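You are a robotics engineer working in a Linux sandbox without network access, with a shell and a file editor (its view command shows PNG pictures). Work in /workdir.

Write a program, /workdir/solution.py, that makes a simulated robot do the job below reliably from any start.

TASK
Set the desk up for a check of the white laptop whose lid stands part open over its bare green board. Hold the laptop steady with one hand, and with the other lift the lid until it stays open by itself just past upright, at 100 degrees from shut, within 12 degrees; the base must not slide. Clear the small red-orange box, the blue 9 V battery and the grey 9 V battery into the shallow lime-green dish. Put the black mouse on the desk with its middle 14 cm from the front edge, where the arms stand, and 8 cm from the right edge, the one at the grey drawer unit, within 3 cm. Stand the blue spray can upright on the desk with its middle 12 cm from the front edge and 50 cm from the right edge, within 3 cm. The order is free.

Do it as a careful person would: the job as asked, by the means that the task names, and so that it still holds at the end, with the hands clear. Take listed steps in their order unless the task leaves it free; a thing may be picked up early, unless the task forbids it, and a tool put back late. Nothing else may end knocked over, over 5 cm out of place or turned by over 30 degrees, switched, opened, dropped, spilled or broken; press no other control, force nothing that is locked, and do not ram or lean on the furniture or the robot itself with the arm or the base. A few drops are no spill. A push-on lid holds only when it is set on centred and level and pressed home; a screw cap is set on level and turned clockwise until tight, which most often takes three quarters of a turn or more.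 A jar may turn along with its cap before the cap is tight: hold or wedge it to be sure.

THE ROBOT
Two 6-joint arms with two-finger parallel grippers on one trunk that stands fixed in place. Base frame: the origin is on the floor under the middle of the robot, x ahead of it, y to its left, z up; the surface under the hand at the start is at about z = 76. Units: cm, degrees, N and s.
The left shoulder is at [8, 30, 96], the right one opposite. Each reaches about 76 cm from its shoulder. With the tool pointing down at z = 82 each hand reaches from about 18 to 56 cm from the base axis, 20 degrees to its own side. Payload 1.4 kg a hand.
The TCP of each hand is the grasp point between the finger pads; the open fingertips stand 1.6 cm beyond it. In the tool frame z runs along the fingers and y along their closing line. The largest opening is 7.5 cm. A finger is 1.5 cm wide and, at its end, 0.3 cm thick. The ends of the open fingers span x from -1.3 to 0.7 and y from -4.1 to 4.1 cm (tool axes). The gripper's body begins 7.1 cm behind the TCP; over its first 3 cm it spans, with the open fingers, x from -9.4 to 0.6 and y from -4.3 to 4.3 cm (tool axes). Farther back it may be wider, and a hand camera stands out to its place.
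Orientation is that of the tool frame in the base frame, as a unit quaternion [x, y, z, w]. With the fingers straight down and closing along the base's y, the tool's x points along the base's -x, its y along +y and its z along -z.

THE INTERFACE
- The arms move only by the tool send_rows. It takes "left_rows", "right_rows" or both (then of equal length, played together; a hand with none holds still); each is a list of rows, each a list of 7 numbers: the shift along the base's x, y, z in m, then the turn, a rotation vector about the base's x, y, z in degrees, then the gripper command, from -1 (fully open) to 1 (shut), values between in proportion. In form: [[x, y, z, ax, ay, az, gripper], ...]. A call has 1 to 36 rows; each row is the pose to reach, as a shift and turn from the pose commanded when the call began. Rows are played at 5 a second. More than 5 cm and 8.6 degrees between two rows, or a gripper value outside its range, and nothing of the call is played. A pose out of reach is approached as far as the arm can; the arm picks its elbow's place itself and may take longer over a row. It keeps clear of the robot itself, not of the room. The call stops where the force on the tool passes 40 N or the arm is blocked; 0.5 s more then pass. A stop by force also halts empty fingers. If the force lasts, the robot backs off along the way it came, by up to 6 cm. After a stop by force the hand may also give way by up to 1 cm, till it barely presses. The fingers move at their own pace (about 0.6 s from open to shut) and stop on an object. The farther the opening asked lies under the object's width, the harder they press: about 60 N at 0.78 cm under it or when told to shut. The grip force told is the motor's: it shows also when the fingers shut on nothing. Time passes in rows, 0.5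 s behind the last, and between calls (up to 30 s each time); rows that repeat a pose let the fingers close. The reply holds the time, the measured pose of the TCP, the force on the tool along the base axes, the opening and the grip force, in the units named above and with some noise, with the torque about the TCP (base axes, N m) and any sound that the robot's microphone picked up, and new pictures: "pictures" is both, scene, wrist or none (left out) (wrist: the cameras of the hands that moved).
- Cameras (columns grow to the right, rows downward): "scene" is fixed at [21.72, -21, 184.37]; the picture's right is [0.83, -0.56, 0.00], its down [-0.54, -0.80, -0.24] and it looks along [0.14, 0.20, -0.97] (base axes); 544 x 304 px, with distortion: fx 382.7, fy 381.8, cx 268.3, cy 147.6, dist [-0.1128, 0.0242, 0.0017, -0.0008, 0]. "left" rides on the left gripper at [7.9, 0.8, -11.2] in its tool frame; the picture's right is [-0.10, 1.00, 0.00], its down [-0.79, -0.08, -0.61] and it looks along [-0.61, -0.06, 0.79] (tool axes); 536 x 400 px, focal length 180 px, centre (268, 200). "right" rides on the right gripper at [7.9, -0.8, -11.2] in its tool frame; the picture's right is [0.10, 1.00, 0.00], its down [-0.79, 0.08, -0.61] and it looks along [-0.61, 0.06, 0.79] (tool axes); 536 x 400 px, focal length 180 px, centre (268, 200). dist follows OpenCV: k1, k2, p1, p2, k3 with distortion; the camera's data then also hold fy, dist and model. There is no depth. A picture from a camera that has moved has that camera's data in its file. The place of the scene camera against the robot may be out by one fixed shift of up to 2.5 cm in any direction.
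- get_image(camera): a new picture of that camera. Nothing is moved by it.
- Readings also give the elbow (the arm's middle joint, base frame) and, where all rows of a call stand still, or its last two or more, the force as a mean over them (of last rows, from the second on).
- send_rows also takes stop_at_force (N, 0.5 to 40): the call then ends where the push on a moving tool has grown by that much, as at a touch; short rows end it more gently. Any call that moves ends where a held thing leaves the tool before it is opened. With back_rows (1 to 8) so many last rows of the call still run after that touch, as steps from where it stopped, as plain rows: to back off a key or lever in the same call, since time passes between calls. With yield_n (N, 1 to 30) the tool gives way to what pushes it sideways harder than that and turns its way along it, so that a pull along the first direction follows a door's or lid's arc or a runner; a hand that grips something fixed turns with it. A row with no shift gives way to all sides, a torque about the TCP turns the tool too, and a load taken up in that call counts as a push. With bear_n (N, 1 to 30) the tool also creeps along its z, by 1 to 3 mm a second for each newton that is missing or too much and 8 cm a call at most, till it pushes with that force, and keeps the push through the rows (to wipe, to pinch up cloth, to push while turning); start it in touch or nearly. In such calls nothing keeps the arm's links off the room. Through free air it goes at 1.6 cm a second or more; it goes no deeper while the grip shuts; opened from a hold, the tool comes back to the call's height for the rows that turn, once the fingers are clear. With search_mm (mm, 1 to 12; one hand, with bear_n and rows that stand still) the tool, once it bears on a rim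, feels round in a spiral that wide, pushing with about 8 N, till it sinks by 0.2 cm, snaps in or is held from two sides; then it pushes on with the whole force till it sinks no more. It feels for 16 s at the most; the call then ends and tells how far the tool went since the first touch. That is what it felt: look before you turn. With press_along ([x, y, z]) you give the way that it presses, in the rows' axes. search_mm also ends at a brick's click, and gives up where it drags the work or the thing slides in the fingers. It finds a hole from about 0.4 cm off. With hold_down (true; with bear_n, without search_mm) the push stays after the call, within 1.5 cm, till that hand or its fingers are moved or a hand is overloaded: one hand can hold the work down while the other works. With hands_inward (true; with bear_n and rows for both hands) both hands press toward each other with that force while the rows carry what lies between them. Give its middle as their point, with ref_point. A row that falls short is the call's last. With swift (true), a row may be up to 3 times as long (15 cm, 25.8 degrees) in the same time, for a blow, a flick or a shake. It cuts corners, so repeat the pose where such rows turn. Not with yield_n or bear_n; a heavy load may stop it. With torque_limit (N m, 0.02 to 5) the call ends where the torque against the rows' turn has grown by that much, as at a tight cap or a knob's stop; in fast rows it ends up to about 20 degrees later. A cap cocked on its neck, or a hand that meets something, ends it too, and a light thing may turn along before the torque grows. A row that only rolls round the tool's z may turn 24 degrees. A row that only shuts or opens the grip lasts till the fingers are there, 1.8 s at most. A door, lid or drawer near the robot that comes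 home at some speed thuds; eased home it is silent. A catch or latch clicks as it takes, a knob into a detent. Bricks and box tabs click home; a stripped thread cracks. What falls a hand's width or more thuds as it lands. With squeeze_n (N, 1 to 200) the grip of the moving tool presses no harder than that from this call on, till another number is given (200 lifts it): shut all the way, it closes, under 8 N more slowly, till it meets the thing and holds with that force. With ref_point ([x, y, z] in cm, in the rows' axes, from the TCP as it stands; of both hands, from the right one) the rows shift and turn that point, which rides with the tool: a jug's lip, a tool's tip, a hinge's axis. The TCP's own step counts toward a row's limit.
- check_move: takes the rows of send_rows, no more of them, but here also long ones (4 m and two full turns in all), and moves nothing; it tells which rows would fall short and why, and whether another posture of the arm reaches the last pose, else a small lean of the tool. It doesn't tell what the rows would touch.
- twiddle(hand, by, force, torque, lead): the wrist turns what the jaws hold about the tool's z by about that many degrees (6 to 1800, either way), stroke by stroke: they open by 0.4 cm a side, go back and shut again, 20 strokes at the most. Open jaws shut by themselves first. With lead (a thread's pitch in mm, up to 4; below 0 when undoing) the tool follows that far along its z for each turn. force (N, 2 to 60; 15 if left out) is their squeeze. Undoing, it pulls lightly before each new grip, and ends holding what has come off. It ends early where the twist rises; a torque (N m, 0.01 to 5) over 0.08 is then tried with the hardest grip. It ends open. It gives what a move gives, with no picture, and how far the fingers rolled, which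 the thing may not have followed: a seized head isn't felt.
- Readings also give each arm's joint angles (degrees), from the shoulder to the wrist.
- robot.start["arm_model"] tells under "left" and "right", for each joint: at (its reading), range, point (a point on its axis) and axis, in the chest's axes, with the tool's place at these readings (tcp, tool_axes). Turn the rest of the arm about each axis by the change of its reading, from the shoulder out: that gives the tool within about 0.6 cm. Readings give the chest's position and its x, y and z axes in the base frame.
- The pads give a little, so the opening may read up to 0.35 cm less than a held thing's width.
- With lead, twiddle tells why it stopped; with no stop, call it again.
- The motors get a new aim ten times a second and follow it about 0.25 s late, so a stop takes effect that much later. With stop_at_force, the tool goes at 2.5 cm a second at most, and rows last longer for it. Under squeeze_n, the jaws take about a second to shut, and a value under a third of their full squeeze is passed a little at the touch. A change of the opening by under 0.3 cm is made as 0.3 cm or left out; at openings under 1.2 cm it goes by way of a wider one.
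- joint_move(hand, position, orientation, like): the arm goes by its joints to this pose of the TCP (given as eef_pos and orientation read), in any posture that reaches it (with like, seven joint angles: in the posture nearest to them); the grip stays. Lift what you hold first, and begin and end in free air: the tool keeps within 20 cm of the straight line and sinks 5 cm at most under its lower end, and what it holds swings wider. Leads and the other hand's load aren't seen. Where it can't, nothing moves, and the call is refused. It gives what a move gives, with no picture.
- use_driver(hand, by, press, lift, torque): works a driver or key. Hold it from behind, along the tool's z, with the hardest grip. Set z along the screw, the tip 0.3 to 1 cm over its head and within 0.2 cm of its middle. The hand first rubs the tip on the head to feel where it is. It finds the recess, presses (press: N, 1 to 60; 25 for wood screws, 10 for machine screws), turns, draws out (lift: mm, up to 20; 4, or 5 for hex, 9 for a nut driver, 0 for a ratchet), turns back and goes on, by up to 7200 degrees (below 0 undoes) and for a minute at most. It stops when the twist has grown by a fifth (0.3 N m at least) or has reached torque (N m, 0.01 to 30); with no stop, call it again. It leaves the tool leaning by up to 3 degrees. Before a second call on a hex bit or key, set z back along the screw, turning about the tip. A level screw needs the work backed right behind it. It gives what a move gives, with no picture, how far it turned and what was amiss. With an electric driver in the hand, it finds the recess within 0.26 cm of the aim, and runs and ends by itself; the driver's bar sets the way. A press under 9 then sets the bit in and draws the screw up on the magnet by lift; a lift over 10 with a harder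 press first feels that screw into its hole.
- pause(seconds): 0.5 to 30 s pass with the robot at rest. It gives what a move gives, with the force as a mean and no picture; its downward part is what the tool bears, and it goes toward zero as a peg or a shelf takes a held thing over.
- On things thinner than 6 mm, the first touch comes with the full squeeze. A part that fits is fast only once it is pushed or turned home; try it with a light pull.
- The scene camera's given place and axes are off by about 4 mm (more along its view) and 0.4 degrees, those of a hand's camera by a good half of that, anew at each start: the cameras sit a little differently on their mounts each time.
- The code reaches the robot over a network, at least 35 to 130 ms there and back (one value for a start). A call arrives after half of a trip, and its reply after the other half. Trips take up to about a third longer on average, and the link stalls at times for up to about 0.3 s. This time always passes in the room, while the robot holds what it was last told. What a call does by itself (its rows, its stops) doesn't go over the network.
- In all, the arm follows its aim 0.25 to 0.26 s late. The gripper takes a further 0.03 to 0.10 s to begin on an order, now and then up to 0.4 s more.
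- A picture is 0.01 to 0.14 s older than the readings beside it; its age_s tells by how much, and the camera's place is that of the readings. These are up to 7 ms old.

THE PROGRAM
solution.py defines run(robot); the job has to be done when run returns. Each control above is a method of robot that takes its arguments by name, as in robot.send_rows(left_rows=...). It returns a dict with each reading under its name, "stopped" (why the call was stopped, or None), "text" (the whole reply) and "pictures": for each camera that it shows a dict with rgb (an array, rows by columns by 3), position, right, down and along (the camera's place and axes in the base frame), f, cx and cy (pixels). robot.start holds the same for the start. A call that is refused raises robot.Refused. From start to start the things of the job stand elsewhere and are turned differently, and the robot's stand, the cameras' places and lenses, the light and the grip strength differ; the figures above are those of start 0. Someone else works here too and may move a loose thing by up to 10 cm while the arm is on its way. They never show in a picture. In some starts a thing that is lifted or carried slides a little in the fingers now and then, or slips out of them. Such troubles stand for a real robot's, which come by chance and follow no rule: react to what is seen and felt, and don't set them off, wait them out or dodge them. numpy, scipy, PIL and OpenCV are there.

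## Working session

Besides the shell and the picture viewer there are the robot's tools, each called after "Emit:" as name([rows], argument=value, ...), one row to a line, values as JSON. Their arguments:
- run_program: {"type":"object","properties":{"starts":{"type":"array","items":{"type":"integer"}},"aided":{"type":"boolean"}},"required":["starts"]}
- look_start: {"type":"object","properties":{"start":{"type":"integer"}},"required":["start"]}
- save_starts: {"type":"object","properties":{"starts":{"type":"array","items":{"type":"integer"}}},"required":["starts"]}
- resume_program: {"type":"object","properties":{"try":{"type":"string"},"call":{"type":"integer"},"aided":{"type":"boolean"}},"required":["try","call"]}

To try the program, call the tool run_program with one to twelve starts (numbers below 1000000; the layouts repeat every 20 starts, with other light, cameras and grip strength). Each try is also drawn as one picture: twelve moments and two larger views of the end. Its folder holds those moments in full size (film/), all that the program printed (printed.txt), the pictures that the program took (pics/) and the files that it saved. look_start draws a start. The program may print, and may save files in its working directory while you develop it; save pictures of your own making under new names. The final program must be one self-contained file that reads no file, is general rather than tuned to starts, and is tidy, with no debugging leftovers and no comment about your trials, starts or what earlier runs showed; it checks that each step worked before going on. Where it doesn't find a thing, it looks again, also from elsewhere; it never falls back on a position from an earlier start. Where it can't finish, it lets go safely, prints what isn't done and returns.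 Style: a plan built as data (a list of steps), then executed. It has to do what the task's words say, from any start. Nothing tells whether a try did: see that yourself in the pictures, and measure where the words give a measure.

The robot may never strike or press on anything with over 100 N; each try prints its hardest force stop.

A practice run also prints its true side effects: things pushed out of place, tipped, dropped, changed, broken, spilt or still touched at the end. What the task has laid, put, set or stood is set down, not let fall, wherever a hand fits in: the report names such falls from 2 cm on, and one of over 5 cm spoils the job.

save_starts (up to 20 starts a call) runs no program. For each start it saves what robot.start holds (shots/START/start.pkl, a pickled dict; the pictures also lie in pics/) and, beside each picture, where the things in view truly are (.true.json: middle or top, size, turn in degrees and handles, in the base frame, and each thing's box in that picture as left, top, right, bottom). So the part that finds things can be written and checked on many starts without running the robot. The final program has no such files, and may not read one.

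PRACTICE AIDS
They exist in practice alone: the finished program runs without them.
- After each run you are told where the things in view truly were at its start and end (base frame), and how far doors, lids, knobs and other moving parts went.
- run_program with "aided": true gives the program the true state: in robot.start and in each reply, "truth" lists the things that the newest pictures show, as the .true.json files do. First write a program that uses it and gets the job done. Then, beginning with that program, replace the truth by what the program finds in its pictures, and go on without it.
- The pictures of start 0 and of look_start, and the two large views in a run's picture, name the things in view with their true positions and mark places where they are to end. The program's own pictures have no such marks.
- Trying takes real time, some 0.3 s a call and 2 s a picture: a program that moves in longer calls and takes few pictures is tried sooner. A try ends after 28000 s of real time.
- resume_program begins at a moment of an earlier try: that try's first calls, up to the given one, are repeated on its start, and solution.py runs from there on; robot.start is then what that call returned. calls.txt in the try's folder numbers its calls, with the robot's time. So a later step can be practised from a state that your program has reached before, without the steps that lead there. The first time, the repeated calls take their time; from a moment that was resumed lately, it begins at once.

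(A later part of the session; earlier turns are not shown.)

```bash
cd /workdir; cat dev/p7_job.py
```

```text
# ---------------------------------------------------------------- what the hands can do

# Where the left hand stands to look over the desk; the right hand stands opposite.
VANTAGES = np.array([(31, 35, 100, -58, 30, 0),
                     (33, 22, 100, -25, 15, 0),
                     (38, 19, 98, -85, 10, 0)], float)
MIRROR = {"left": np.ones(6), "right": np.array([1, -1, 1, -1, 1, -1])}
SQUEEZE, HOLD_FORCE = 35, 15
LOOKS, LEG = 8, 4


def alike(pose, other):
    change = pose - other
    return np.linalg.norm(change[:3]) < 1.2 and np.abs(wrap(change[3:])).sum() < 12


class Hands:
    """The robot's skills. Each one raises Trouble when its checks fail."""

    def __init__(self, robot):
        self.drive = Drive(robot)
        self.arms = list(self.drive.arms.values())
        self.eyes = Eyes(robot, self.arms)
        self.failed_grips = []

    def room(self, arm, without=None):
        return Room(arm, self.drive.other(arm), self.eyes.solids(without))

    def travel(self, arm, goal, within=None):
        """Moves an empty hand round all that is known; slowly, and closer by, to an exact goal."""
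        balls = hand_balls(max(arm.jaws, arm.opening))
        route = self.room(arm).route(goal, balls, 1.2 if within else 2.5)
        self.drive.move(arm, route, 2.0 if within else 3.0, within)

    def withdraw(self, arm):
        """Takes an empty hand straight up from among the things."""
        pose = arm.pose()
        if pose[2] < TRAVEL_Z - 1.5:
            pose = raised(pose, min(TRAVEL_Z - pose[2], 4))
            self.drive.follow(arm, [pose, overhead(self.room(arm), pose)], 1.5)

    def park(self, arm, vantage=VANTAGES[0]):
        goal, pose = vantage * MIRROR[arm.side], arm.pose()
        if self.eyes.desk is None:
            drawn_in = np.r_[min(pose[0], 34), pose[1], 100, 0, 10, 0]
            self.drive.move(arm, [raised(pose, 5), drawn_in, goal])
        elif np.linalg.norm((goal - pose) * [1, 1, 1, 0.3, 0.3, 0.3]) > 4:
            self.withdraw(arm)
            self.travel(arm, goal)

    def survey(self):
        """Measures everything, from further vantages if something is not found."""
        self.eyes.missing = set(COLOURS)
        for vantage in VANTAGES:
            for arm in self.arms:
                attempt(self.park, arm, vantage)
            self.eyes.missing &= self.eyes.update(self.eyes.all_views(), self.eyes.missing)
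            if not self.eyes.missing:
                break
        for arm in self.arms:
            attempt(self.park, arm)

    def choose_grip(self, step, arms, count):
        """The best of the grips with which the step's thing can also be set down as asked."""
        thing, best, best_merit = self.eyes.things[step.name], None, -np.inf
        rest, spots = set_down_axes(thing), step.spots(self.eyes)
        for arm in arms:
            room, tried = self.room(arm, step.name), 0
            grips = possible_grips(room, thing)
            for grip in grips:
                grip.merit -= 2 * sum(alike(grip.pose, pose) for pose in self.failed_grips)
            for grip in sorted(grips, key=lambda grip: -grip.merit)[:60]:
                held = thing.seen_from(grip.pose[:3], tool_axes(grip.pose))
                release = best_release(room, held, grip.width, rest, *spots)
                if release and grip.merit + release.merit > best_merit:
                    best, best_merit = grip, grip.merit + release.merit
                tried += release is not None
                if tried == count:
                    break
        if best is None:
            raise Trouble(f"there is no room to take the {step.name} and set it down")
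        return best

    def pick(self, step):
        """Shuts a hand on the step's thing; returns the arm that holds it."""
        grip = self.choose_grip(step, self.arms, 3)
        arm = grip.arm
        try:
            arm.jaws = grip.opening
            self.travel(arm, overhead(self.room(arm), grip.above))
            for look in range(LOOKS):
                moved = step.name in self.eyes.glance(arm, [step.name])
                grip = self.choose_grip(step, [arm], 2)
                arm.jaws = grip.opening
                ready = alike(arm.pose(), grip.above) or (look > 3 and not moved)
                self.travel(arm, grip.above, within=0.3 if ready else 0.6)
                if ready:
                    self.close_on(step.name, grip)
                    return arm
            raise Trouble(f"the {step.name} does not stay in its place")
        except Trouble:
            self.failed_grips.append(grip.pose)
            raise

    def close_on(self, name, grip):
        arm = grip.arm
        if self.drive.lower(arm, grip.pose, passes=2) > 0.8:
            raise Trouble(f"the fingers do not get down round the {name}")
        self.drive.set_jaws(arm, 0, rows=6, squeeze_n=SQUEEZE)
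        if abs(arm.opening - grip.width) > 0.7:
            found = arm.opening
            self.eyes.things[name].turn_scores = 0
            self.drive.set_jaws(arm, grip.opening)
            raise Trouble(f"the fingers shut to {found:.1f} cm on the {name}, not {grip.width}")
        arm.take(self.eyes.things.pop(name), grip.width)
        self.eyes.measure_grip(arm)

    def hoist(self, arm):
        """Lifts the load to its carrying height, and again if it slides down in the fingers."""
        for _ in range(4):
            lift = DESK_Z + carry_height(arm.held.name) - arm.load().heights()[0]
            if abs(lift) < 0.6:
                return
            self.drive.move(arm, [raised(arm.pose(), lift)], 1.0, within=0.5)
            self.eyes.glance(arm)

    def carry(self, arm, goal, watched):
        """Carries the load in short legs, till it is there or something is seen to have moved."""
        balls = np.vstack([hand_balls(arm.opening), arm.held.balls()])
        route = self.room(arm).route(goal, balls, 1.4, self.eyes.ground)
        poses = trace(unwound(arm, [arm.pose(), *route]), 1.0)
        for leg in np.array_split(poses, np.ceil(len(poses) / LEG)):
            self.drive.move(arm, leg, 1.5)
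            moved = self.eyes.glance(arm, watched)
            if moved:
                break
        return moved

    def place(self, arm, find_spots, watched):
        """Carries the held thing low over the desk and sets it down on the best of the spots."""
        name, rest = arm.held.name, set_down_axes(arm.load())
        touches, chases = [], 0
        self.hoist(arm)
        for _ in range(LOOKS):
            spots, merits = find_spots(self.eyes)
            merits = merits + 2 * worth(self.eyes.ground(spots), 1.5, 3.5)
            for place, _ in touches:
                merits = merits - 3 * ramp(np.hypot(*(spots - place).T[:2]), 4, 0)
            release = best_release(self.room(arm), arm.held, arm.held_width, rest, spots, merits)
            if release is None:
                raise Trouble(f"there is no room to set the {name} down")
            over = raised(release.pose, DESK_Z + carry_height(name) - spots[0, 2])
            moved = self.carry(arm, over, watched)
            chases += not moved.isdisjoint(watched)
            if chases > 2:
                raise Trouble(f"the place for the {name} keeps moving")
            if not moved:
                self.drive.move(arm, [over], 1.0, within=0.3)
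                doubt = 0.2 + 0.25 * abs(arm.slid)
                early = self.drive.lower(arm, raised(release.pose, -doubt)) - doubt
                # A load that lands early by as much in two places has slid down in the fingers.
                if early < 0.8 or any(abs(early - height) < 0.5 for _, height in touches):
                    return self.let_go(arm, release.opening, release.above)
                touches.append((arm.load().middle, early))
            self.hoist(arm)
        raise Trouble(f"the {name} does not get to its place")

    def let_go(self, arm, opening, above):
        self.forget_load(arm)
        self.drive.set_jaws(arm, opening, rows=5)
        self.drive.follow(arm, [above], 0.8)

    def forget_load(self, arm):
        things, load, arm.held = self.eyes.things, arm.load(), None
        floor = DESK_Z + DISH_FLOOR * (DISH in things and in_dish(load.middle, things[DISH]))
        things[load.name] = resting(load.name, *load.middle[:2], levelled(load.axes), floor)

    def free(self, arm):
        """Sets down whatever the hand still holds, on the nearest free spot, and opens the hand."""
        if arm.held and arm.holds():
            places = product(range(4, 30, 3), range(5, 70, 3))
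            spots = np.array([self.eyes.desk.point(*place) for place in places])
            away = np.linalg.norm(spots - arm.load().middle, axis=1)
            nearest = np.argsort(away)[:60]
            attempt(self.place, arm, lambda eyes: (spots[nearest], -0.2 * away[nearest]), [])
        if arm.held and arm.holds():
            on_desk = raised(arm.pose(), DESK_Z - arm.load().heights()[0])
            attempt(self.drive.follow, arm, [on_desk], 0.6)
        if arm.held:
            self.let_go(arm, min(arm.held_width + 2.4, FULL_OPENING), raised(arm.pose(), 3))

    def rest_on_base(self, arm):
        """Sets the shut fingers down just inside the front rim of the laptop's base."""
        laptop, room = self.eyes.things[LAPTOP], self.room(arm, LAPTOP)
        room.solids.append(laptop.solids()[1])
        pose = holding_pose(room, laptop)
        self.travel(arm, overhead(room, pose))
        self.eyes.glance(arm)
        self.travel(arm, raised(pose, 3), within=0.5)
        self.eyes.glance(arm)
        if np.linalg.norm(self.eyes.things[LAPTOP].middle - laptop.middle) > 1:
            raise Trouble("the laptop has been moved")
        self.drive.move(arm, [raised(pose, 1.5)], 0.8, within=0.3)
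        if self.drive.lower(arm, raised(pose, -0.3), passes=2) > 1.5:
            raise Trouble("the hand does not get down on the laptop's base")

    def lift_lid(self, arm, angle):
        """Pushes the lid up to short of the angle, then on by as much as the scene camera asks."""
        laptop = self.eyes.things[LAPTOP]
        angles = np.arange(laptop.lid, angle + 7, 2)
        start, *arc = lifting_arc(self.room(arm, LAPTOP), laptop, angles)
        back = np.r_[-8 * heading(start[3]), 0, 0, 0]
        self.travel(arm, start + back)
        try:
            self.drive.move(arm, [start], 1.5, within=0.4)
            reached, aim = 0, angle - 10
            while reached < len(arc):
                end = max(np.searchsorted(angles, aim), reached + 1)
                self.drive.move(arm, arc[reached:end], 0.7, within=1.0)
                short = angle - lid_angle(laptop, [self.eyes.scene_view()])
                if short < 3:
                    break
                reached, aim = end, angles[end - 1] + min(short, 10)
        finally:
            self.drive.follow(arm, [arm.pose() + back], 1.5)

    def open_lid(self, angle):
        holder, lifter = self.arms
        for arm in self.arms:
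            self.drive.set_jaws(arm, 0, rows=2, squeeze_n=20)
        self.rest_on_base(holder)
        # The press leans a little toward the front, against the push on the lid.
        press = self.eyes.things[LAPTOP].axes @ [-0.12, 0, -1] * HOLD_FORCE
        with self.drive.pressing(holder, HOLDING_TIP, press):
            self.lift_lid(lifter, angle)
        self.drive.follow(holder, [raised(holder.pose(), 3)], 0.8)
        self.park(lifter)


# ---------------------------------------------------------------- the plan

class Move:
    """A step that takes a thing and sets it down on one of its spots."""
    watched = []

    def ease(self, hands):
        try:
            return hands.choose_grip(self, hands.arms, 3).merit
        except Trouble:
            return -np.inf

    def do(self, hands):
        hands.place(hands.pick(self), self.spots, self.watched)


@dataclass
class IntoDish(Move):
    name: str
    watched = [DISH]

    def __str__(self):
        return f"put the {self.name} into the dish"

    def spots(self, eyes):
        """The spots far from what is in the dish, or else from its middle, leave the most room."""
        dish = eyes.things[DISH]
        places = product(np.linspace(-4.4, 4.4, 17), np.linspace(-2.4, 2.4, 5), [DISH_FLOOR])
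        spots = dish.at(list(places))
        taken = [thing.middle for thing in eyes.others(self.name)
                 if thing is not dish and in_dish(thing.middle, dish)] or [dish.middle]
        return spots, 1.2 * np.linalg.norm((spots[:, None] - taken)[..., :2], axis=-1).min(1)

    def done(self, eyes):
        return in_dish(eyes.things[self.name].middle, eyes.things[DISH], DISH_WALL)


@dataclass
class OnDesk(Move):
    name: str
    from_front: float
    from_right: float

    def __str__(self):
        return (f"stand the {self.name} {self.from_front} cm from the front edge "
                f"and {self.from_right} cm from the right edge")

    def spots(self, eyes):
        """The place asked for, and spots close round it in case it is cramped."""
        around = [reach * heading(angle) for reach in (0.7, 1.4) for angle in range(0, 360, 45)]
        offsets = np.array([*around, np.zeros(3)])
        spots = eyes.desk.point(self.from_front, self.from_right) + offsets
        return spots, -2.5 * np.linalg.norm(offsets, axis=1)

    def done(self, eyes):
        thing = eyes.things[self.name]
        miss = eyes.desk.measure(thing.middle) - [self.from_front, self.from_right]
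        return thing.upright and np.linalg.norm(miss) < 2.0


@dataclass
class LidOpen:
    name: str
    angle: float
    watched = []

    def __str__(self):
        return f"hold the {self.name} and lift its lid to {self.angle} degrees"

    def ease(self, hands):
        """The lid waits till nothing else that can be done stands in the hands' way."""
        return -5.0

    def do(self, hands):
        if hands.eyes.things[self.name].lid > self.angle:
            raise Trouble("the lid stands too far back")
        hands.open_lid(self.angle)

    def done(self, eyes):
        return abs(eyes.things[self.name].lid - self.angle) <= 8


PLAN = [
    IntoDish(BOX),
    IntoDish(BLUE_CELL),
    IntoDish(GREY_CELL),
    OnDesk(MOUSE, from_front=14, from_right=8),
    OnDesk(CAN, from_front=12, from_right=50),
    LidOpen(LAPTOP, angle=100),
]
TRIES, EASY = 6, 4.4


def in_sight(step, eyes):
    return eyes.missing.isdisjoint([step.name, *step.watched])


def next_step(steps, hands):
    """The first step that leaves the hand ample room; failing that, the one that leaves it most."""
    eases = []
    for step in steps:
        eases.append(step.ease(hands))
        if eases[-1] >= EASY:
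            break
    return steps[np.argmax(eases)]


def run(robot):
    hands = Hands(robot)
    eyes, tries = hands.eyes, Counter()
    hands.survey()
    while steps := [step for step in PLAN
                    if tries[step.name] < TRIES and in_sight(step, eyes) and not step.done(eyes)]:
        step = next_step(steps, hands)
        tries[step.name] += 1
        print("Step:", step)
        attempt(step.do, hands)
        for arm in hands.arms:
            attempt(hands.free, arm)
        hands.survey()
    for step in PLAN:
        print("Done:" if in_sight(step, eyes) and step.done(eyes) else "NOT done:", step)
```

```bash
cd /workdir; cat dev/p6_grips.py
```

```text
# ---------------------------------------------------------------- choosing grips and places

PITCHES = np.arange(-40, 61, 10.0)
# Fingers that shut a little askew turn a light thing square.
SKEWS = (0, -12, 12)
SPINS = turn("Z", np.arange(0, 360, 15.0))
PINCH_POINT = np.array([-0.3, 0.0, 0.4])
FINGER_ROOM = (3.4, 2.2, 1.3)
TRAVEL_Z = 91.5


@dataclass
class Grip:
    """A tool pose round a thing, and the pose above it where the open fingers are clear of it."""
    arm: Arm
    pose: np.ndarray
    above: np.ndarray
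    opening: float
    merit: float
    width: float = 0.0


def closing_ways(thing):
    """For each width at which a thing can be pinched squarely, the yaws of the tool that do it."""
    body = thing.solids()[0]
    if thing.name == CAN and thing.upright:
        return [(body.size[0], np.arange(0, 360, 15))]
    across = zip(body.axes.T, body.size)
    if thing.name == CAN:
        across = [(np.cross(body.axes[:, 2], [0, 0, 1]), body.size[0])]
    return [(size, np.degrees(np.arctan2(axis[1], axis[0])) + [-90, 90])
            for axis, size in across if abs(axis[2]) < 0.5 and size < 5]


def grip_points(thing):
    """Where a thing may be pinched, the best place first."""
    floor, top = thing.heights()
    foot = np.r_[thing.middle[:2], floor]
    if thing.name == MOUSE:
        return foot + np.outer([0, -0.6, 0.6, -1.2, 1.2], thing.axes[:, 1])
    if thing.name == CAN and not thing.upright:
        return foot + [0, 0, 2.3] + np.outer([1.5, 3, 0], thing.axes[:, 2])
    height = top - floor
    heights = [6.5, 7.7] if height > 6 else [2.7, 3.9, 4.6] if height > 4.7 else [min(height, 2.3)]
    return foot + np.outer(heights, [0, 0, 1])


def carry_height(name):
    """Things are carried as low as they can be; the small ones have to clear the dish's rim."""
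    return 1.7 if name in (MOUSE, CAN) else 3.7


def finger_depths(poses):
    """How far the fingers reach below the TCP."""
    return -(tool_axes(poses)[:, 2] @ FINGER[:, :3].T - FINGER[:, 3]).min(1)


def clear_above(poses, thing):
    """The poses raised till the fingers are above the thing."""
    return raised(poses, thing.hulls()[0][:, 2].max() + 0.9 + finger_depths(poses) - poses[:, 2])


def along_columns(poses, above, measure):
    """The least of a measure on each straight way between a pose and the one above it."""
    columns = np.linspace(poses, above, 4, axis=1)
    return measure(columns.reshape(-1, 6)).reshape(-1, 4).min(1)


def worth(values, least, enough):
    """More is better up to a point; less than the least is no good at all."""
    return np.where(values < least, -np.inf, np.minimum(values, enough))


def reach_merits(room, poses, above):
    """Prefers poses well within reach and in the camera's sight, and the one under the hand."""
    change = poses - room.arm.pose()
    angles = np.abs(wrap(change[:, 3:])).sum(1)
    sight_lines = np.linspace(above[:, :3] + tool_axes(above) @ HAND_CAMERA, poses[:, :3], 8)
    return (0.08 * worth(along_columns(poses, above, room.slack), MIN_SLACK, 20) - 0.004 * angles
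            - 0.9 * ramp(np.hypot(*change.T[:2]) / 2 + angles / 20, 0.3, 1)
            - 1.2 * ramp(TRUNK[0].distance(sight_lines).min(0), 0.8, -0.4))


def room_merits(room, poses, above, opening):
    """Prefers poses that leave the open hand room on its way down and up."""
    balls = hand_balls(opening)
    return 2 * worth(along_columns(poses, above, lambda column: room.gaps(column, balls)), 0.3, 1.4)


def finger_merits(thing, poses, above, opening, least=0.5):
    """Prefers poses that leave room between the open hand and the thing itself."""
    def to_thing(column):
        hand = placed_balls(hand_balls(opening), column[:, :3], tool_axes(column))
        return gaps(hand, thing.solids())
    return 1.5 * worth(along_columns(poses, above, to_thing), least, 1.6)


def openings(width):
    return sorted({min(width + spare, FULL_OPENING) for spare in FINGER_ROOM})


def possible_grips(room, thing):
    """All ways for the room's arm to take the thing."""
    floor, points, grips = thing.heights()[0], grip_points(thing), []
    ways = closing_ways(thing)
    for width, yaws in ways:
        choices = list(product(points, yaws, [0] if thing.name == CAN else SKEWS, PITCHES))
        poses = np.array([(*point, yaw + skew, pitch, 0) for point, yaw, skew, pitch in choices])
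        skews = np.array([abs(skew) for _, _, skew, _ in choices])
        merits = (-0.7 * np.linalg.norm(poses[:, :3] - points[0], axis=1) - 0.1 * skews
                  - 0.03 * np.abs(poses[:, 4] - 5) - 0.3 * (width - min(way[0] for way in ways)))
        poses[:, :2] -= (tool_axes(poses) @ PINCH_POINT)[:, :2]
        poses[:, 2] = np.maximum(poses[:, 2], floor + 0.3 + finger_depths(poses))
        above = clear_above(poses, thing)
        merits += reach_merits(room, poses, above)
        poses, above, merits = (part[merits > -np.inf] for part in (poses, above, merits))
        if len(poses):
            totals = np.array([merits + room_merits(room, poses, above, opening)
                               + finger_merits(thing, poses, above, opening)
                               for opening in openings(width)])
            grips += [Grip(room.arm, poses[k], above[k], openings(width)[i], totals[i, k], width)
                      for k, i in enumerate(totals.argmax(0)) if totals[i, k] > -np.inf]
    return grips


def set_down_axes(thing):
    """The can is stood up; anything else is set down as it stood."""
    return np.eye(3) if thing.name == CAN else levelled(thing.axes)


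def best_release(room, held, width, rest, spots, merits):
    """The best way to set a held thing down, resting as given, on one of the spots; or None."""
    thing = resting(held.name, 0, 0, rest, 0)
    axes = thing.axes @ held.axes.T
    position = thing.position - axes @ held.position
    upon = tool_pose(position, axes)[None]
    over = clear_above(upon, thing)
    spun = tool_pose(SPINS @ position, SPINS @ axes)
    poses = (spun + np.c_[spots, 0 * spots][:, None]).reshape(-1, 6)
    above = raised(poses, max(over[0, 2] - upon[0, 2], carry_height(held.name)))
    loads = placed_balls(held.balls(), poses[:, :3], tool_axes(poses))
    merits = (merits.repeat(len(SPINS)) + reach_merits(room, poses, above)
              + 3 * worth(gaps(loads, room.solids + room.robot), 0.3, 1.3))
    chosen = np.argsort(-merits)[:min(250, (merits > -np.inf).sum())]
    if not len(chosen):
        return None
    poses, above = poses[chosen], above[chosen]
    totals = np.array([merits[chosen] + room_merits(room, poses, above, opening)
                       + finger_merits(thing, upon, over, opening, -np.inf)
                       for opening in openings(width)])
    best, k = np.unravel_index(totals.argmax(), totals.shape)
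    if totals[best, k] == -np.inf:
        return None
    return Grip(room.arm, poses[k], above[k], openings(width)[best], totals[best, k], width)


def overhead(room, pose):
    """The pose taken up to travel height, and drawn in as far as it needs to be."""
    inward = -heading(room.arm.linkage.azimuth(pose[:3], tool_axes(pose)))
    backs = np.arange(0, 17, 2.0)
    poses = raised(pose, max(TRAVEL_Z - pose[2], 0)) + np.outer(backs, np.r_[inward, 0, 0, 0])
    merits = (np.minimum(room.slack(poses), MIN_SLACK + 2) - 0.05 * backs
              + np.minimum(room.gaps(poses, hand_balls(FULL_OPENING)), 1.0))
    return poses[merits.argmax()]


# Points on the shut fingers, in the tool frame, and on the laptop's front rim, in its frame.
HOLDING_TIP, LIFTING_TIP = np.array([-0.2, 0, FINGERTIP]), np.array([-0.9, 0, 1.5])
HOLD_INSET, HOLD_HEIGHT, LIFT_RADIUS = 1.5, 1.4, 16.0


def holding_pose(room, laptop):
    """A pose whose shut fingers rest just inside the front rim of the base."""
    poses, merits = [], []
    for side, tilt in product((3, 6, 0), (16, 20, 24, 28, 36)):
        point = laptop.at([HOLD_INSET - BASE_DEPTH / 2, side, HOLD_HEIGHT])
        azimuth = room.arm.linkage.azimuth(point, FINGERS_DOWN)
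        axes = turn("ZYZ", azimuth, -tilt, 90) @ FINGERS_DOWN
        poses.append(tool_pose(point - axes @ HOLDING_TIP, axes))
        merits.append(-0.1 * abs(side - 3) - 0.05 * tilt)
    poses = np.array(poses)
    above = raised(poses, 4)
    merits = (merits + 0.2 * worth(along_columns(poses, above, room.slack), MIN_SLACK, 10)
              + room_merits(room, poses, above, 0))
    if merits.max() == -np.inf:
        raise Trouble("there is no room to hold the laptop")
    return poses[merits.argmax()]


def lifting_arc(room, laptop, angles):
    """Poses for the shut fingers: just short of the lid's edge, then under it at each angle."""
    angles = np.r_[angles[0], angles]
    local = np.tile([-LIFT_RADIUS, 0, 0], (len(angles), 1))
    local[0, 2] = -3
    arcs, merits = [], []
    for side, slant, pitch in product((-4, -6, -9), (25, 15, 35), (80, 70)):
        points = laptop.at(HINGE + [0, side, 0] + (turn("Y", angles) @ local[..., None])[..., 0])
        pose = np.array([0, 0, 0, laptop.yaw + slant, pitch, 0])
        arcs.append(pose + np.c_[points - tool_axes(pose) @ LIFTING_TIP, 0 * points])
        merits.append(0.2 * worth(room.slack(arcs[-1]).min(), MIN_SLACK, 10)
                      + worth(room.gaps(arcs[-1], hand_balls(0)).min(), 0, 2)
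                      - 0.1 * abs(side + 4) - 0.02 * abs(slant - 25) - 0.05 * (80 - pitch))
    if max(merits) == -np.inf:
        raise Trouble("there is no room to lift the lid")
    return arcs[np.argmax(merits)]
```

```bash
cd /workdir; cat dev/p1_geometry.py dev/p2_robot.py dev/p5_motion.py
```

```text
"""Sets the desk up for a check of the laptop: clears three small things into the dish,
places the mouse and the spray can, and lifts the lid while the other hand holds the base.

Units are cm, degrees and N in the robot's base frame. A tool pose is
[x, y, z, yaw, pitch, roll]; with all angles zero the fingers point straight down.
"""
from collections import Counter
from contextlib import contextmanager
from copy import copy
from dataclasses import dataclass, replace
from itertools import product

import cv2
import numpy as np
from scipy.ndimage import map_coordinates
from scipy.optimize import least_squares
from scipy.sparse.csgraph import dijkstra
from scipy.spatial.transform import Rotation

DESK_Z = 76.0
FULL_OPENING = 7.5
FINGERTIP = 1.6
FAR = 4.0
FINGERS_DOWN = np.diag([-1.0, 1.0, -1.0])


class Trouble(Exception):
    """A step did not go as planned; the desk has to be looked at again."""


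def attempt(skill, *arguments):
    try:
        skill(*arguments)
    except Trouble as trouble:
        print("Trouble:", trouble)


# ---------------------------------------------------------------- geometry

def turn(axes, *angles):
    """Rotation matrices about the moving axes named; the angles may be arrays."""
    result = np.eye(3)
    for axis, angle in zip(axes, angles):
        i, j, k = np.roll([0, 1, 2], -"XYZ".index(axis))
        step = np.zeros((*np.shape(angle), 3, 3))
        step[..., i, i] = 1
        step[..., j, j] = step[..., k, k] = np.cos(np.radians(angle))
        step[..., k, j] = np.sin(np.radians(angle))
        step[..., j, k] = -step[..., k, j]
        result = result @ step
    return result


def wrap(angle, period=360.0):
    return (angle + period / 2) % period - period / 2


def heading(angle):
    return np.array([np.cos(np.radians(angle)), np.sin(np.radians(angle)), 0.0])


def tool_axes(pose):
    pose = np.asarray(pose, float)
    return turn("ZYX", pose[..., 3], -pose[..., 4], pose[..., 5]) @ FINGERS_DOWN


def tool_pose(position, axes):
    m = axes @ FINGERS_DOWN
    angles = np.degrees(np.stack([np.arctan2(m[..., 1, 0], m[..., 0, 0]),
                                  np.arctan2(m[..., 2, 0], np.hypot(m[..., 2, 1], m[..., 2, 2])),
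                                  np.arctan2(m[..., 2, 1], m[..., 2, 2])], -1))
    return np.concatenate([np.broadcast_to(position, angles.shape), angles], -1)


def levelled(axes):
    """The axes tilted so that the most upright of them is exactly so."""
    up = axes[:, np.abs(axes[2]).argmax()]
    tilt = np.cross(up, [0, 0, np.sign(up[2])]) / np.sinc(np.arccos(min(abs(up[2]), 1)) / np.pi)
    return Rotation.from_rotvec(tilt).as_matrix() @ axes


def raised(pose, height):
    return pose + np.multiply.outer(height, [0, 0, 1.0, 0, 0, 0])


@dataclass
class Solid:
    """A rectangle with rounded corners, drawn out along its own z."""
    centre: np.ndarray
    axes: np.ndarray
    size: tuple
    corner: float = 0.0

    def carried(self, position, axes):
        return Solid(position + axes @ self.centre, axes @ self.axes, self.size, self.corner)

    def distance(self, points):
        local = np.abs((points - self.centre) @ self.axes)
        u = local[..., 0] - self.size[0] / 2 + self.corner
        v = local[..., 1] - self.size[1] / 2 + self.corner
        side = np.hypot(np.maximum(u, 0), np.maximum(v, 0)) + np.minimum(np.maximum(u, v), 0)
        side, end = side - self.corner, local[..., 2] - self.size[2] / 2
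        outside = np.hypot(np.maximum(side, 0), np.maximum(end, 0))
        return outside + np.minimum(np.maximum(side, end), 0)

    def vertices(self):
        half = np.array(self.size) / 2 - [self.corner, self.corner, 0]
        angles = np.radians(np.arange(11.25, 360, 22.5) if self.corner else np.arange(45, 360, 90))
        ring = np.c_[np.cos(angles), np.sin(angles)]
        ring = np.sign(ring) * half[:2] + ring * self.corner
        points = np.vstack([np.c_[ring, np.full(len(ring), z)] for z in (-half[2], half[2])])
        return self.centre + points @ self.axes.T

    def balls(self, radius):
        """Rows of (x, y, z, radius) that fill the solid."""
        radius = min(radius, min(self.size) / 2)
        spans = [np.linspace(radius - s / 2, s / 2 - radius, int(np.ceil(s / radius / 1.5 - 0.34)))
                 for s in self.size]
        points = self.centre + np.array(list(product(*spans))) @ self.axes.T
        points = points[self.distance(points) < -0.6 * radius]
        return np.c_[points, np.minimum(radius, -self.distance(points)) + 0.1 * radius]


def block(xs, ys, zs, corner=0.0):
    spans = np.array([xs, ys, zs], float)
    return Solid(spans.mean(1), np.eye(3), tuple(np.ptp(spans, axis=1)), corner)


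def cylinder(radius, zs):
    return block((-radius, radius), (-radius, radius), zs, radius)


def gaps(balls, solids):
    """For each set of balls (n, m, 4), the smallest distance to any of the solids, up to FAR."""
    least, rough = np.full(len(balls), FAR), balls[:, ::9]
    for solid in solids:
        near = (solid.distance(rough[..., :3]) - rough[..., 3]).min(1) < least + 9
        distances = solid.distance(balls[near, :, :3]) - balls[near, :, 3]
        least[near] = np.minimum(least[near], distances.min(1))
    return least


# ---------------------------------------------------------------- the robot's shape and joints

# The trunk's plate that carries the arms, and the mast on it.
TRUNK = [block((-14, 16.2), (-39, 39), (79, 86.3)), block((-14, 0), (-8, 8), (86, 160))]

# N m per radian, from the base to the wrist.
JOINT_STIFFNESS = np.array([80.0, 80.0, 80.0, 10.0, 10.0, 10.0])
# The degrees by which friction keeps each moving joint behind its aim.
JOINT_DRAG = np.array([0.25, 0.5, 0.42, 0.45, 0.42, 0.35])

# Along a finger: tool z, how far it spreads to the tool's -x there, and its thickness.
FINGER_PROFILE = [(1.4, -1.1, 0.4), (0.8, -1.3, 0.5), (0.1, -1.6, 0.65), (-0.7, -2.2, 0.9),
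                  (-1.6, -3.0, 1.2), (-2.6, -4.0, 1.5), (-3.8, -5.6, 1.9), (-5.0, -8.0, 2.2),
                  (-6.1, -9.4, 2.3)]
FINGER = np.array([(x, thick / 2, z, thick / 2) for z, back, thick in FINGER_PROFILE
                   for x in np.linspace(back + thick / 2, 0.7 - thick / 2,
                                        int((0.7 - back) / thick / 0.8) + 1)])
HAND_CAMERA = np.array([7.9, 0, -11.2])
PALM = np.array([(x, y, -7.6, 1.5) for x in np.linspace(-8, -0.8, 5) for y in np.linspace(-3, 3, 5)]
                + [(-4.4, 0, z, 3.6) for z in (-11, -14)] + [(-9, 0, -10.5, 2.2)]
                + [(x, 0, -12, 1.3) for x in (0, 2, 4)] + [(7.9, 0, -11.6, 2.4)])


def hand_balls(opening):
    """The gripper as balls in the tool frame."""
    finger = FINGER + [0, opening / 2, 0, 0]
    return np.vstack([finger, finger * [1, -1, 1, 1], PALM])


def placed_balls(balls, positions, axes):
    centres = positions[:, None] + balls[:, :3] @ axes.transpose(0, 2, 1)
    return np.concatenate([centres, np.broadcast_to(balls[:, 3:], (*centres.shape[:2], 1))], -1)


class Linkage:
    """Closed-form inverse kinematics of one arm, with the lengths of the robot's own model."""

    def __init__(self, model, chest):
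        points = np.array(model["point"]) + chest
        base, shoulder, elbow, wrist = points[[0, 1, 3, 4]]
        axes = np.array(model["tool_axes"]).T
        knuckle = points[6] + axes[:, 2] * ((points[5] - points[6]) @ axes[:, 2])
        self.base = np.r_[base[:2], shoulder[2]]
        self.offset = np.linalg.norm(shoulder - self.base)
        self.upper = np.linalg.norm(elbow - shoulder)
        self.fore = np.linalg.norm(wrist - elbow)
        self.neck = np.linalg.norm(knuckle - wrist)
        self.knuckle = (knuckle - model["tcp"] - chest) @ axes
        bend = np.degrees(np.arccos((elbow - shoulder) @ (wrist - elbow) / self.upper / self.fore))
        self.crank = model["at"][3] - bend
        lean, elbow, tip, _, spin = (model["range"][i] for i in (1, 3, 4, 5, 6))
        elbow = (self.crank + 15, elbow[1])
        self.limits = np.array([(-100, 100), lean, elbow, tip, (-70, 70), spin])

    def azimuth(self, positions, axes):
        reach = positions + axes @ self.knuckle - self.base
        return np.degrees(np.arctan2(reach[..., 1], reach[..., 0]))

    @staticmethod
    def wrist_angles(azimuth, axes):
        m = turn("Z", -azimuth) @ axes @ FINGERS_DOWN
        return np.degrees(np.stack([np.arctan2(m[..., 0, 2], m[..., 2, 2]),
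                                    np.arctan2(-m[..., 1, 2], np.hypot(m[..., 1, 0], m[..., 1, 1])),
                                    np.arctan2(m[..., 1, 0], m[..., 1, 1])], -1))

    def joints(self, positions, axes):
        """Azimuth, lean of the upper arm, bend of the elbow, and the three wrist angles."""
        azimuth = self.azimuth(positions, axes)
        tip, swing, spin = self.wrist_angles(azimuth, axes).T
        reach = positions + axes @ self.knuckle - self.base
        knuckle = (reach[:, None] @ turn("Z", azimuth))[:, 0]
        ahead = knuckle[:, 0] + self.neck * np.sin(np.radians(tip)) - self.offset
        above = knuckle[:, 2] + self.neck * np.cos(np.radians(tip))
        cosine = (ahead**2 + above**2 - self.upper**2 - self.fore**2) / (2 * self.upper * self.fore)
        bend = np.arccos(np.clip(cosine, -1, 1))
        lean = np.degrees(np.arctan2(ahead, above) - np.arctan2(
            self.fore * np.sin(bend), self.upper + self.fore * np.cos(bend)))
        elbow = np.degrees(bend) + self.crank
        return np.c_[azimuth, lean, elbow, 180 + tip - lean - elbow, swing, spin]

    def slack(self, joints):
        """The degrees left to the nearest joint limit or singular posture."""
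        return np.minimum(joints - self.limits[:, 0], self.limits[:, 1] - joints).min(1)

    def skeleton(self, joints):
        """Shoulder, elbow, wrist and knuckle."""
        plane = turn("Z", joints[:, 0])
        leans = np.cumsum(joints[:, 1:4], 1) - [0, self.crank, 0]
        points = [self.base + self.offset * plane[:, :, 0]]
        for length, lean in zip((self.upper, self.fore, self.neck), leans.T):
            points.append(points[-1] + length * (plane @ turn("Y", lean))[:, :, 2])
        return points

    def tool(self, joints):
        tip = joints[:, 1:4].sum(1) - 180
        axes = turn("ZYXZ", joints[:, 0], tip, *joints[:, 4:].T) @ FINGERS_DOWN
        return self.skeleton(joints)[3] - axes @ self.knuckle, axes

    def balls(self, joints):
        shoulder, elbow, wrist, knuckle = self.skeleton(joints)
        centres = [a + (b - a) * t for a, b in ((shoulder, elbow), (elbow, wrist))
                   for t in (0.2, 0.4, 0.6, 0.8, 1)] + [knuckle]
        return np.concatenate([np.stack(centres, 1), np.full((len(joints), 11, 1), 4.8)], -1)

    def wind_up(self, joints, point, force):
        """How far each joint's aim has to lead it for a point of the tool to push with a force."""
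        positions, axes = self.tool(joints + np.vstack([np.zeros(6), np.degrees(1e-4) * np.eye(6)]))
        points = (positions + axes @ point) / 100
        return np.degrees((points[1:] - points[0]) / 1e-4 @ force / JOINT_STIFFNESS)


class Arm:
    """One arm: what is read of it, how far that is from the truth, and what it holds."""

    def __init__(self, side, reading):
        self.side = side
        self.linkage = Linkage(reading["arm_model"][side], np.array(reading["chest position"]))
        self.shift_error = np.zeros(3)
        self.wrist_error = np.zeros(3)
        self.drag = np.zeros(6)
        self.jaws = FULL_OPENING
        self.held, self.held_width, self.slid = None, 0.0, 0.0
        self.read(reading)

    def read(self, reading):
        self.read_position = np.array(reading[self.side + "_eef_pos"], float)
        self.read_axes = Rotation.from_quat(reading[self.side + "_orientation"]).as_matrix()
        self.opening = reading[self.side + "_grip_width"]
        self.force = np.array(reading[self.side + "_wrist_force"], float)

    def _offset(self, azimuth, positions, axes, sign):
        angles = self.linkage.wrist_angles(azimuth, axes) + sign * self.wrist_error
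        plane = turn("Z", azimuth)
        return (positions + sign * plane @ self.shift_error,
                plane @ turn("YXZ", *angles.T) @ FINGERS_DOWN)

    def frame(self):
        """Where the tool truly is: its position and axes."""
        azimuth = self.linkage.azimuth(self.read_position, self.read_axes)
        return self._offset(azimuth, self.read_position, self.read_axes, 1)

    def joints(self, poses=None):
        """The joints as they stand now, or as they would stand at these poses."""
        if poses is None:
            return self.linkage.joints(self.read_position[None], self.read_axes[None])
        return self.linkage.joints(*self.as_read(poses))

    def pose(self):
        return tool_pose(*self.frame())

    def as_read(self, poses):
        """The readings at which the tool truly stands at these poses."""
        true = read = poses[:, :3], tool_axes(poses)
        for _ in range(2):
            read = self._offset(self.linkage.azimuth(*read), *true, -1)
        return read

    def calibrate(self, position, axes):
        """Learns the readings' error from a measurement of where the tool truly is."""
        azimuth = self.linkage.azimuth(self.read_position, self.read_axes)
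        self.shift_error = turn("Z", -azimuth) @ (position - self.read_position)
        self.wrist_error = wrap(self.linkage.wrist_angles(azimuth, axes)
                                - self.linkage.wrist_angles(azimuth, self.read_axes))

    def take(self, thing, width):
        """Notes that the fingers have shut on the thing, which has drawn it to their middle."""
        held = thing.seen_from(*self.frame())
        self.held = held.carried([0, -held.middle[1], 0], np.eye(3))
        self.held_width, self.slid = min(self.opening, width), 0.0

    def holds(self):
        return self.opening > self.held_width - 0.6

    def shift_load(self, shift):
        self.held = self.held.carried(shift @ self.frame()[1], np.eye(3))
        self.slid -= shift[2]

    def load(self):
        """What the hand holds, placed in the room."""
        return self.held and self.held.carried(*self.frame())

    def balls(self):
        position, axes = self.frame()
        hand = placed_balls(hand_balls(self.opening), position[None], axes[None])[0]
        return np.vstack([hand, self.linkage.balls(self.joints())[0]])


# ---------------------------------------------------------------- finding room for the arms

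MIN_SLACK = 4.0
# The soft joints press by aiming beyond what they touch; farther, and the arm counts as blocked.
LONGEST_LEAD = 8.3


def trace(waypoints, step, turn_step=5.5):
    """Poses along straight lines through the waypoints, without the first one."""
    poses = []
    for a, b in zip(waypoints, waypoints[1:]):
        count = int(np.ceil(max(np.linalg.norm((b - a)[:3]) / step,
                                np.abs((b - a)[3:]).sum() / turn_step, 1)))
        poses.append(a + (b - a) * np.arange(1, count + 1)[:, None] / count)
    return np.vstack(poses)


def unwound(arm, poses):
    """The same poses, with the yaw counted the way that the wrist can turn."""
    poses = np.array(poses, float)
    azimuth = arm.linkage.azimuth(poses[..., :3], tool_axes(poses))
    poses[..., 3] = azimuth + wrap(poses[..., 3] - azimuth)
    return poses


def scattered_poses(ends, count=500):
    """Poses straight above the two ends, and others strewn between and round them."""
    random = np.random.default_rng(0)
    mix = random.uniform(0, 1, (count, 2)).repeat(3, axis=1)
    spread = random.uniform(0.2, 1, (count, 1)) * [11, 11, 0, 40, 12, 0]
    poses = ends[0] + (ends[1] - ends[0]) * mix + random.normal(0, 1, (count, 6)) * spread
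    poses = raised(poses, random.choice([0, 0, 0, 0.7, 1.4, 3, 6, 10, 14], count))
    return np.vstack([raised(end, np.array([0.7, 1.4, 3, 6, 10])) for end in ends] + [poses])


def cheapest_way(nodes, climb_cost, passable):
    """The nodes that lead from the first to the second, trying only the steps that matter."""
    steps = nodes[:, None] - nodes
    lengths = np.linalg.norm(steps[..., :3], axis=-1) + np.abs(steps[..., 3:]).sum(-1) / 12
    climbs = np.maximum(nodes[:, 2] - nodes[:2, 2].max(), 0)
    costs = (2 + lengths ** 1.15) * (1 + climb_cost * np.maximum.outer(climbs, climbs))
    passed = set()
    for _ in range(1500):
        before = dijkstra(costs, indices=1, return_predecessors=True)[1]
        if before[0] < 0:
            break
        way = [0]
        while way[-1] != 1:
            way.append(before[way[-1]])
        for a, b in zip(way, way[1:]):
            if (a, b) not in passed and not passable(nodes[a], nodes[b]):
                costs[a, b] = costs[b, a] = np.inf
                break
            passed.add((a, b))
        else:
            return nodes[way[1:]]
    return None


class Room:
    """Tells how freely an arm moves among the given solids and beside the other arm."""

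    def __init__(self, arm, other, solids):
        self.arm = arm
        self.solids = solids
        self.other = other.balls()[2 * len(FINGER)::2]
        foot = cylinder(5.5, (-10, 5)).carried(arm.linkage.base, np.eye(3))
        self.robot = TRUNK + [foot]

    def slack(self, poses):
        return self.arm.linkage.slack(self.arm.joints(poses))

    def gaps(self, poses, balls):
        """The least distance to anything, for each pose; only the fingers may near the desk."""
        readings = self.arm.as_read(poses)
        hand = placed_balls(balls, poses[:, :3], tool_axes(poses))
        links = self.arm.linkage.balls(self.arm.linkage.joints(*readings))
        coarse = np.concatenate([hand[:, ::4], links], 1)
        apart = (np.linalg.norm(coarse[:, :, None, :3] - self.other[:, :3], axis=-1)
                 - coarse[:, :, None, 3] - self.other[:, 3]).min((1, 2))
        bulk = hand[:, 2 * len(FINGER):]
        # The robot keeps clear of its own body by its readings, however far these are out.
        as_read = gaps(placed_balls(balls, *readings), self.robot) - 0.2
        over_desk = (bulk[..., 2] - bulk[..., 3]).min(1) - DESK_Z
        return np.minimum.reduce([gaps(hand, self.solids + self.robot), gaps(links, self.solids),
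                                  as_read, apart - 2, over_desk])

    def route(self, goal, balls, wanted, ground=None):
        """Waypoints to the goal that keep the wanted distance from everything, or nearly so.

        With a ground, which tells how far points lie inside it, the way stays low and over it.
        """
        ends = unwound(self.arm, [self.arm.pose(), goal])
        end_gaps, least_slack = self.gaps(ends, balls), min(MIN_SLACK, *self.slack(ends)) - 1.5
        least_ground = ground and min(2.5, *ground(ends[:, :3])) - 0.3

        def free(poses, distance):
            from_ends = np.linalg.norm((poses[:, None] - ends) * [1, 1, 1, 0.1, 0.1, 0.1], axis=-1)
            needed = np.minimum(distance, (end_gaps - 0.2 + 0.15 * from_ends).min(1))
            fine = (self.gaps(poses, balls) >= needed) & (self.slack(poses) >= least_slack)
            return fine & (ground(poses[:, :3]) >= least_ground) if ground else fine

        if free(trace(ends, 1.5), wanted).all():
            return ends[1:]
        for distance in (wanted, 0.5 * wanted):
            nodes = scattered_poses(ends)
            nodes = np.vstack([ends, nodes[free(nodes, distance)][:250]])
            way = cheapest_way(nodes, 0.6 if ground else 0.02,
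                               lambda a, b: free(trace([a, b], 1.5), distance).all())
            if way is not None:
                return way
        raise Trouble(f"there is no free way for the {self.arm.side} hand")


# ---------------------------------------------------------------- driving the arms

class Drive:
    """Sends true tool poses to the robot as rows, and keeps the arms' readings."""

    def __init__(self, robot):
        self.robot = robot
        self.arms = {side: Arm(side, robot.start) for side in ("left", "right")}

    def other(self, arm):
        return self.arms["right" if arm.side == "left" else "left"]

    def send(self, arm, aims, **options):
        """Takes the joints' aims on from the first row, which is where they are now."""
        positions, axes = arm.linkage.tool(aims)
        turns = Rotation.from_matrix(axes[1:] @ axes[0].T).as_rotvec(degrees=True)
        grip = np.full(len(turns), np.clip(1 - 2 * arm.jaws / FULL_OPENING, -1, 1))
        rows = np.c_[(positions[1:] - positions[0]) / 100, turns, grip].tolist()
        try:
            reply = self.robot.send_rows(**{arm.side + "_rows": rows}, **options)
        except self.robot.Refused as refusal:
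            raise Trouble(f"a move was refused: {refusal}") from refusal
        for each in self.arms.values():
            each.read(reply)
        if arm.held and not arm.holds():
            raise Trouble(f"the {arm.held.name} has slipped out of the fingers")
        return reply["stopped"]

    def follow(self, arm, waypoints, step):
        """Moves through the waypoints; returns why it stopped short, or None."""
        poses = trace(unwound(arm, [arm.pose(), *waypoints]), step)
        poses = np.vstack([poses, poses[-1]])
        for part in np.array_split(poses, np.ceil(len(poses) / 36)):
            joints, drags = np.vstack([arm.joints(), arm.joints(part)]), [arm.drag]
            for change in np.diff(joints, axis=0):
                drags.append(np.clip(drags[-1] + 3 * change, -JOINT_DRAG, JOINT_DRAG))
            stopped = self.send(arm, joints + drags)
            arm.drag = np.clip(joints[-1] + drags[-1] - arm.joints()[0], -JOINT_DRAG, JOINT_DRAG)
            if stopped:
                return stopped
        return None

    def move(self, arm, waypoints, step=3.0, within=None):
        """Moves through free air, and makes up for the soft joints where it has to be exact."""
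        for _ in range(4):
            stopped = self.follow(arm, waypoints, step)
            if stopped:
                raise Trouble(stopped)
            waypoints = waypoints[-1:]
            miss = np.linalg.norm((arm.pose() - waypoints[0])[:3] * [1, 1, 0.6])
            if miss < (within or 1.5):
                return
        if miss > 1.5:
            raise Trouble(f"the {arm.side} hand stays {miss:.1f} cm short of its aim")

    def lower(self, arm, pose, passes=1):
        """Goes slowly down to a pose; returns how far above it the hand stays."""
        for _ in range(passes):
            stopped = self.follow(arm, [pose], 0.7)
            miss = arm.pose()[:3] - pose[:3]
            if stopped or miss[2] > 1.5 or np.linalg.norm(miss) < 0.3:
                break
        return miss[2]

    def set_jaws(self, arm, opening, rows=4, **options):
        arm.jaws = opening
        self.send(arm, arm.joints().repeat(rows + 1, axis=0), **options)

    @contextmanager
    def pressing(self, arm, point, force):
        """Keeps a point of the tool pressed on what it touches, with up to this force."""
        joints, touch = arm.joints(), arm.read_position
        lead = arm.linkage.wind_up(joints, point, force)
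        lead *= min(1, LONGEST_LEAD / np.linalg.norm(arm.linkage.tool(joints + lead)[0] - touch))
        if self.send(arm, joints + np.outer(np.r_[np.linspace(0, 1, 9), 1], lead)):
            raise Trouble("the press was stopped")
        pressed = arm.read_position
        try:
            if np.linalg.norm(pressed - touch) > 1.5:
                raise Trouble("the pressing hand finds no firm support")
            yield
        finally:
            for share in (1, 0.75, 0.5, 0.25):
                if self.send(arm, joints + np.outer(share - np.linspace(0, 0.25, 3), lead)):
                    break
                if arm.read_position[2] > pressed[2] + 0.7:
                    break
```

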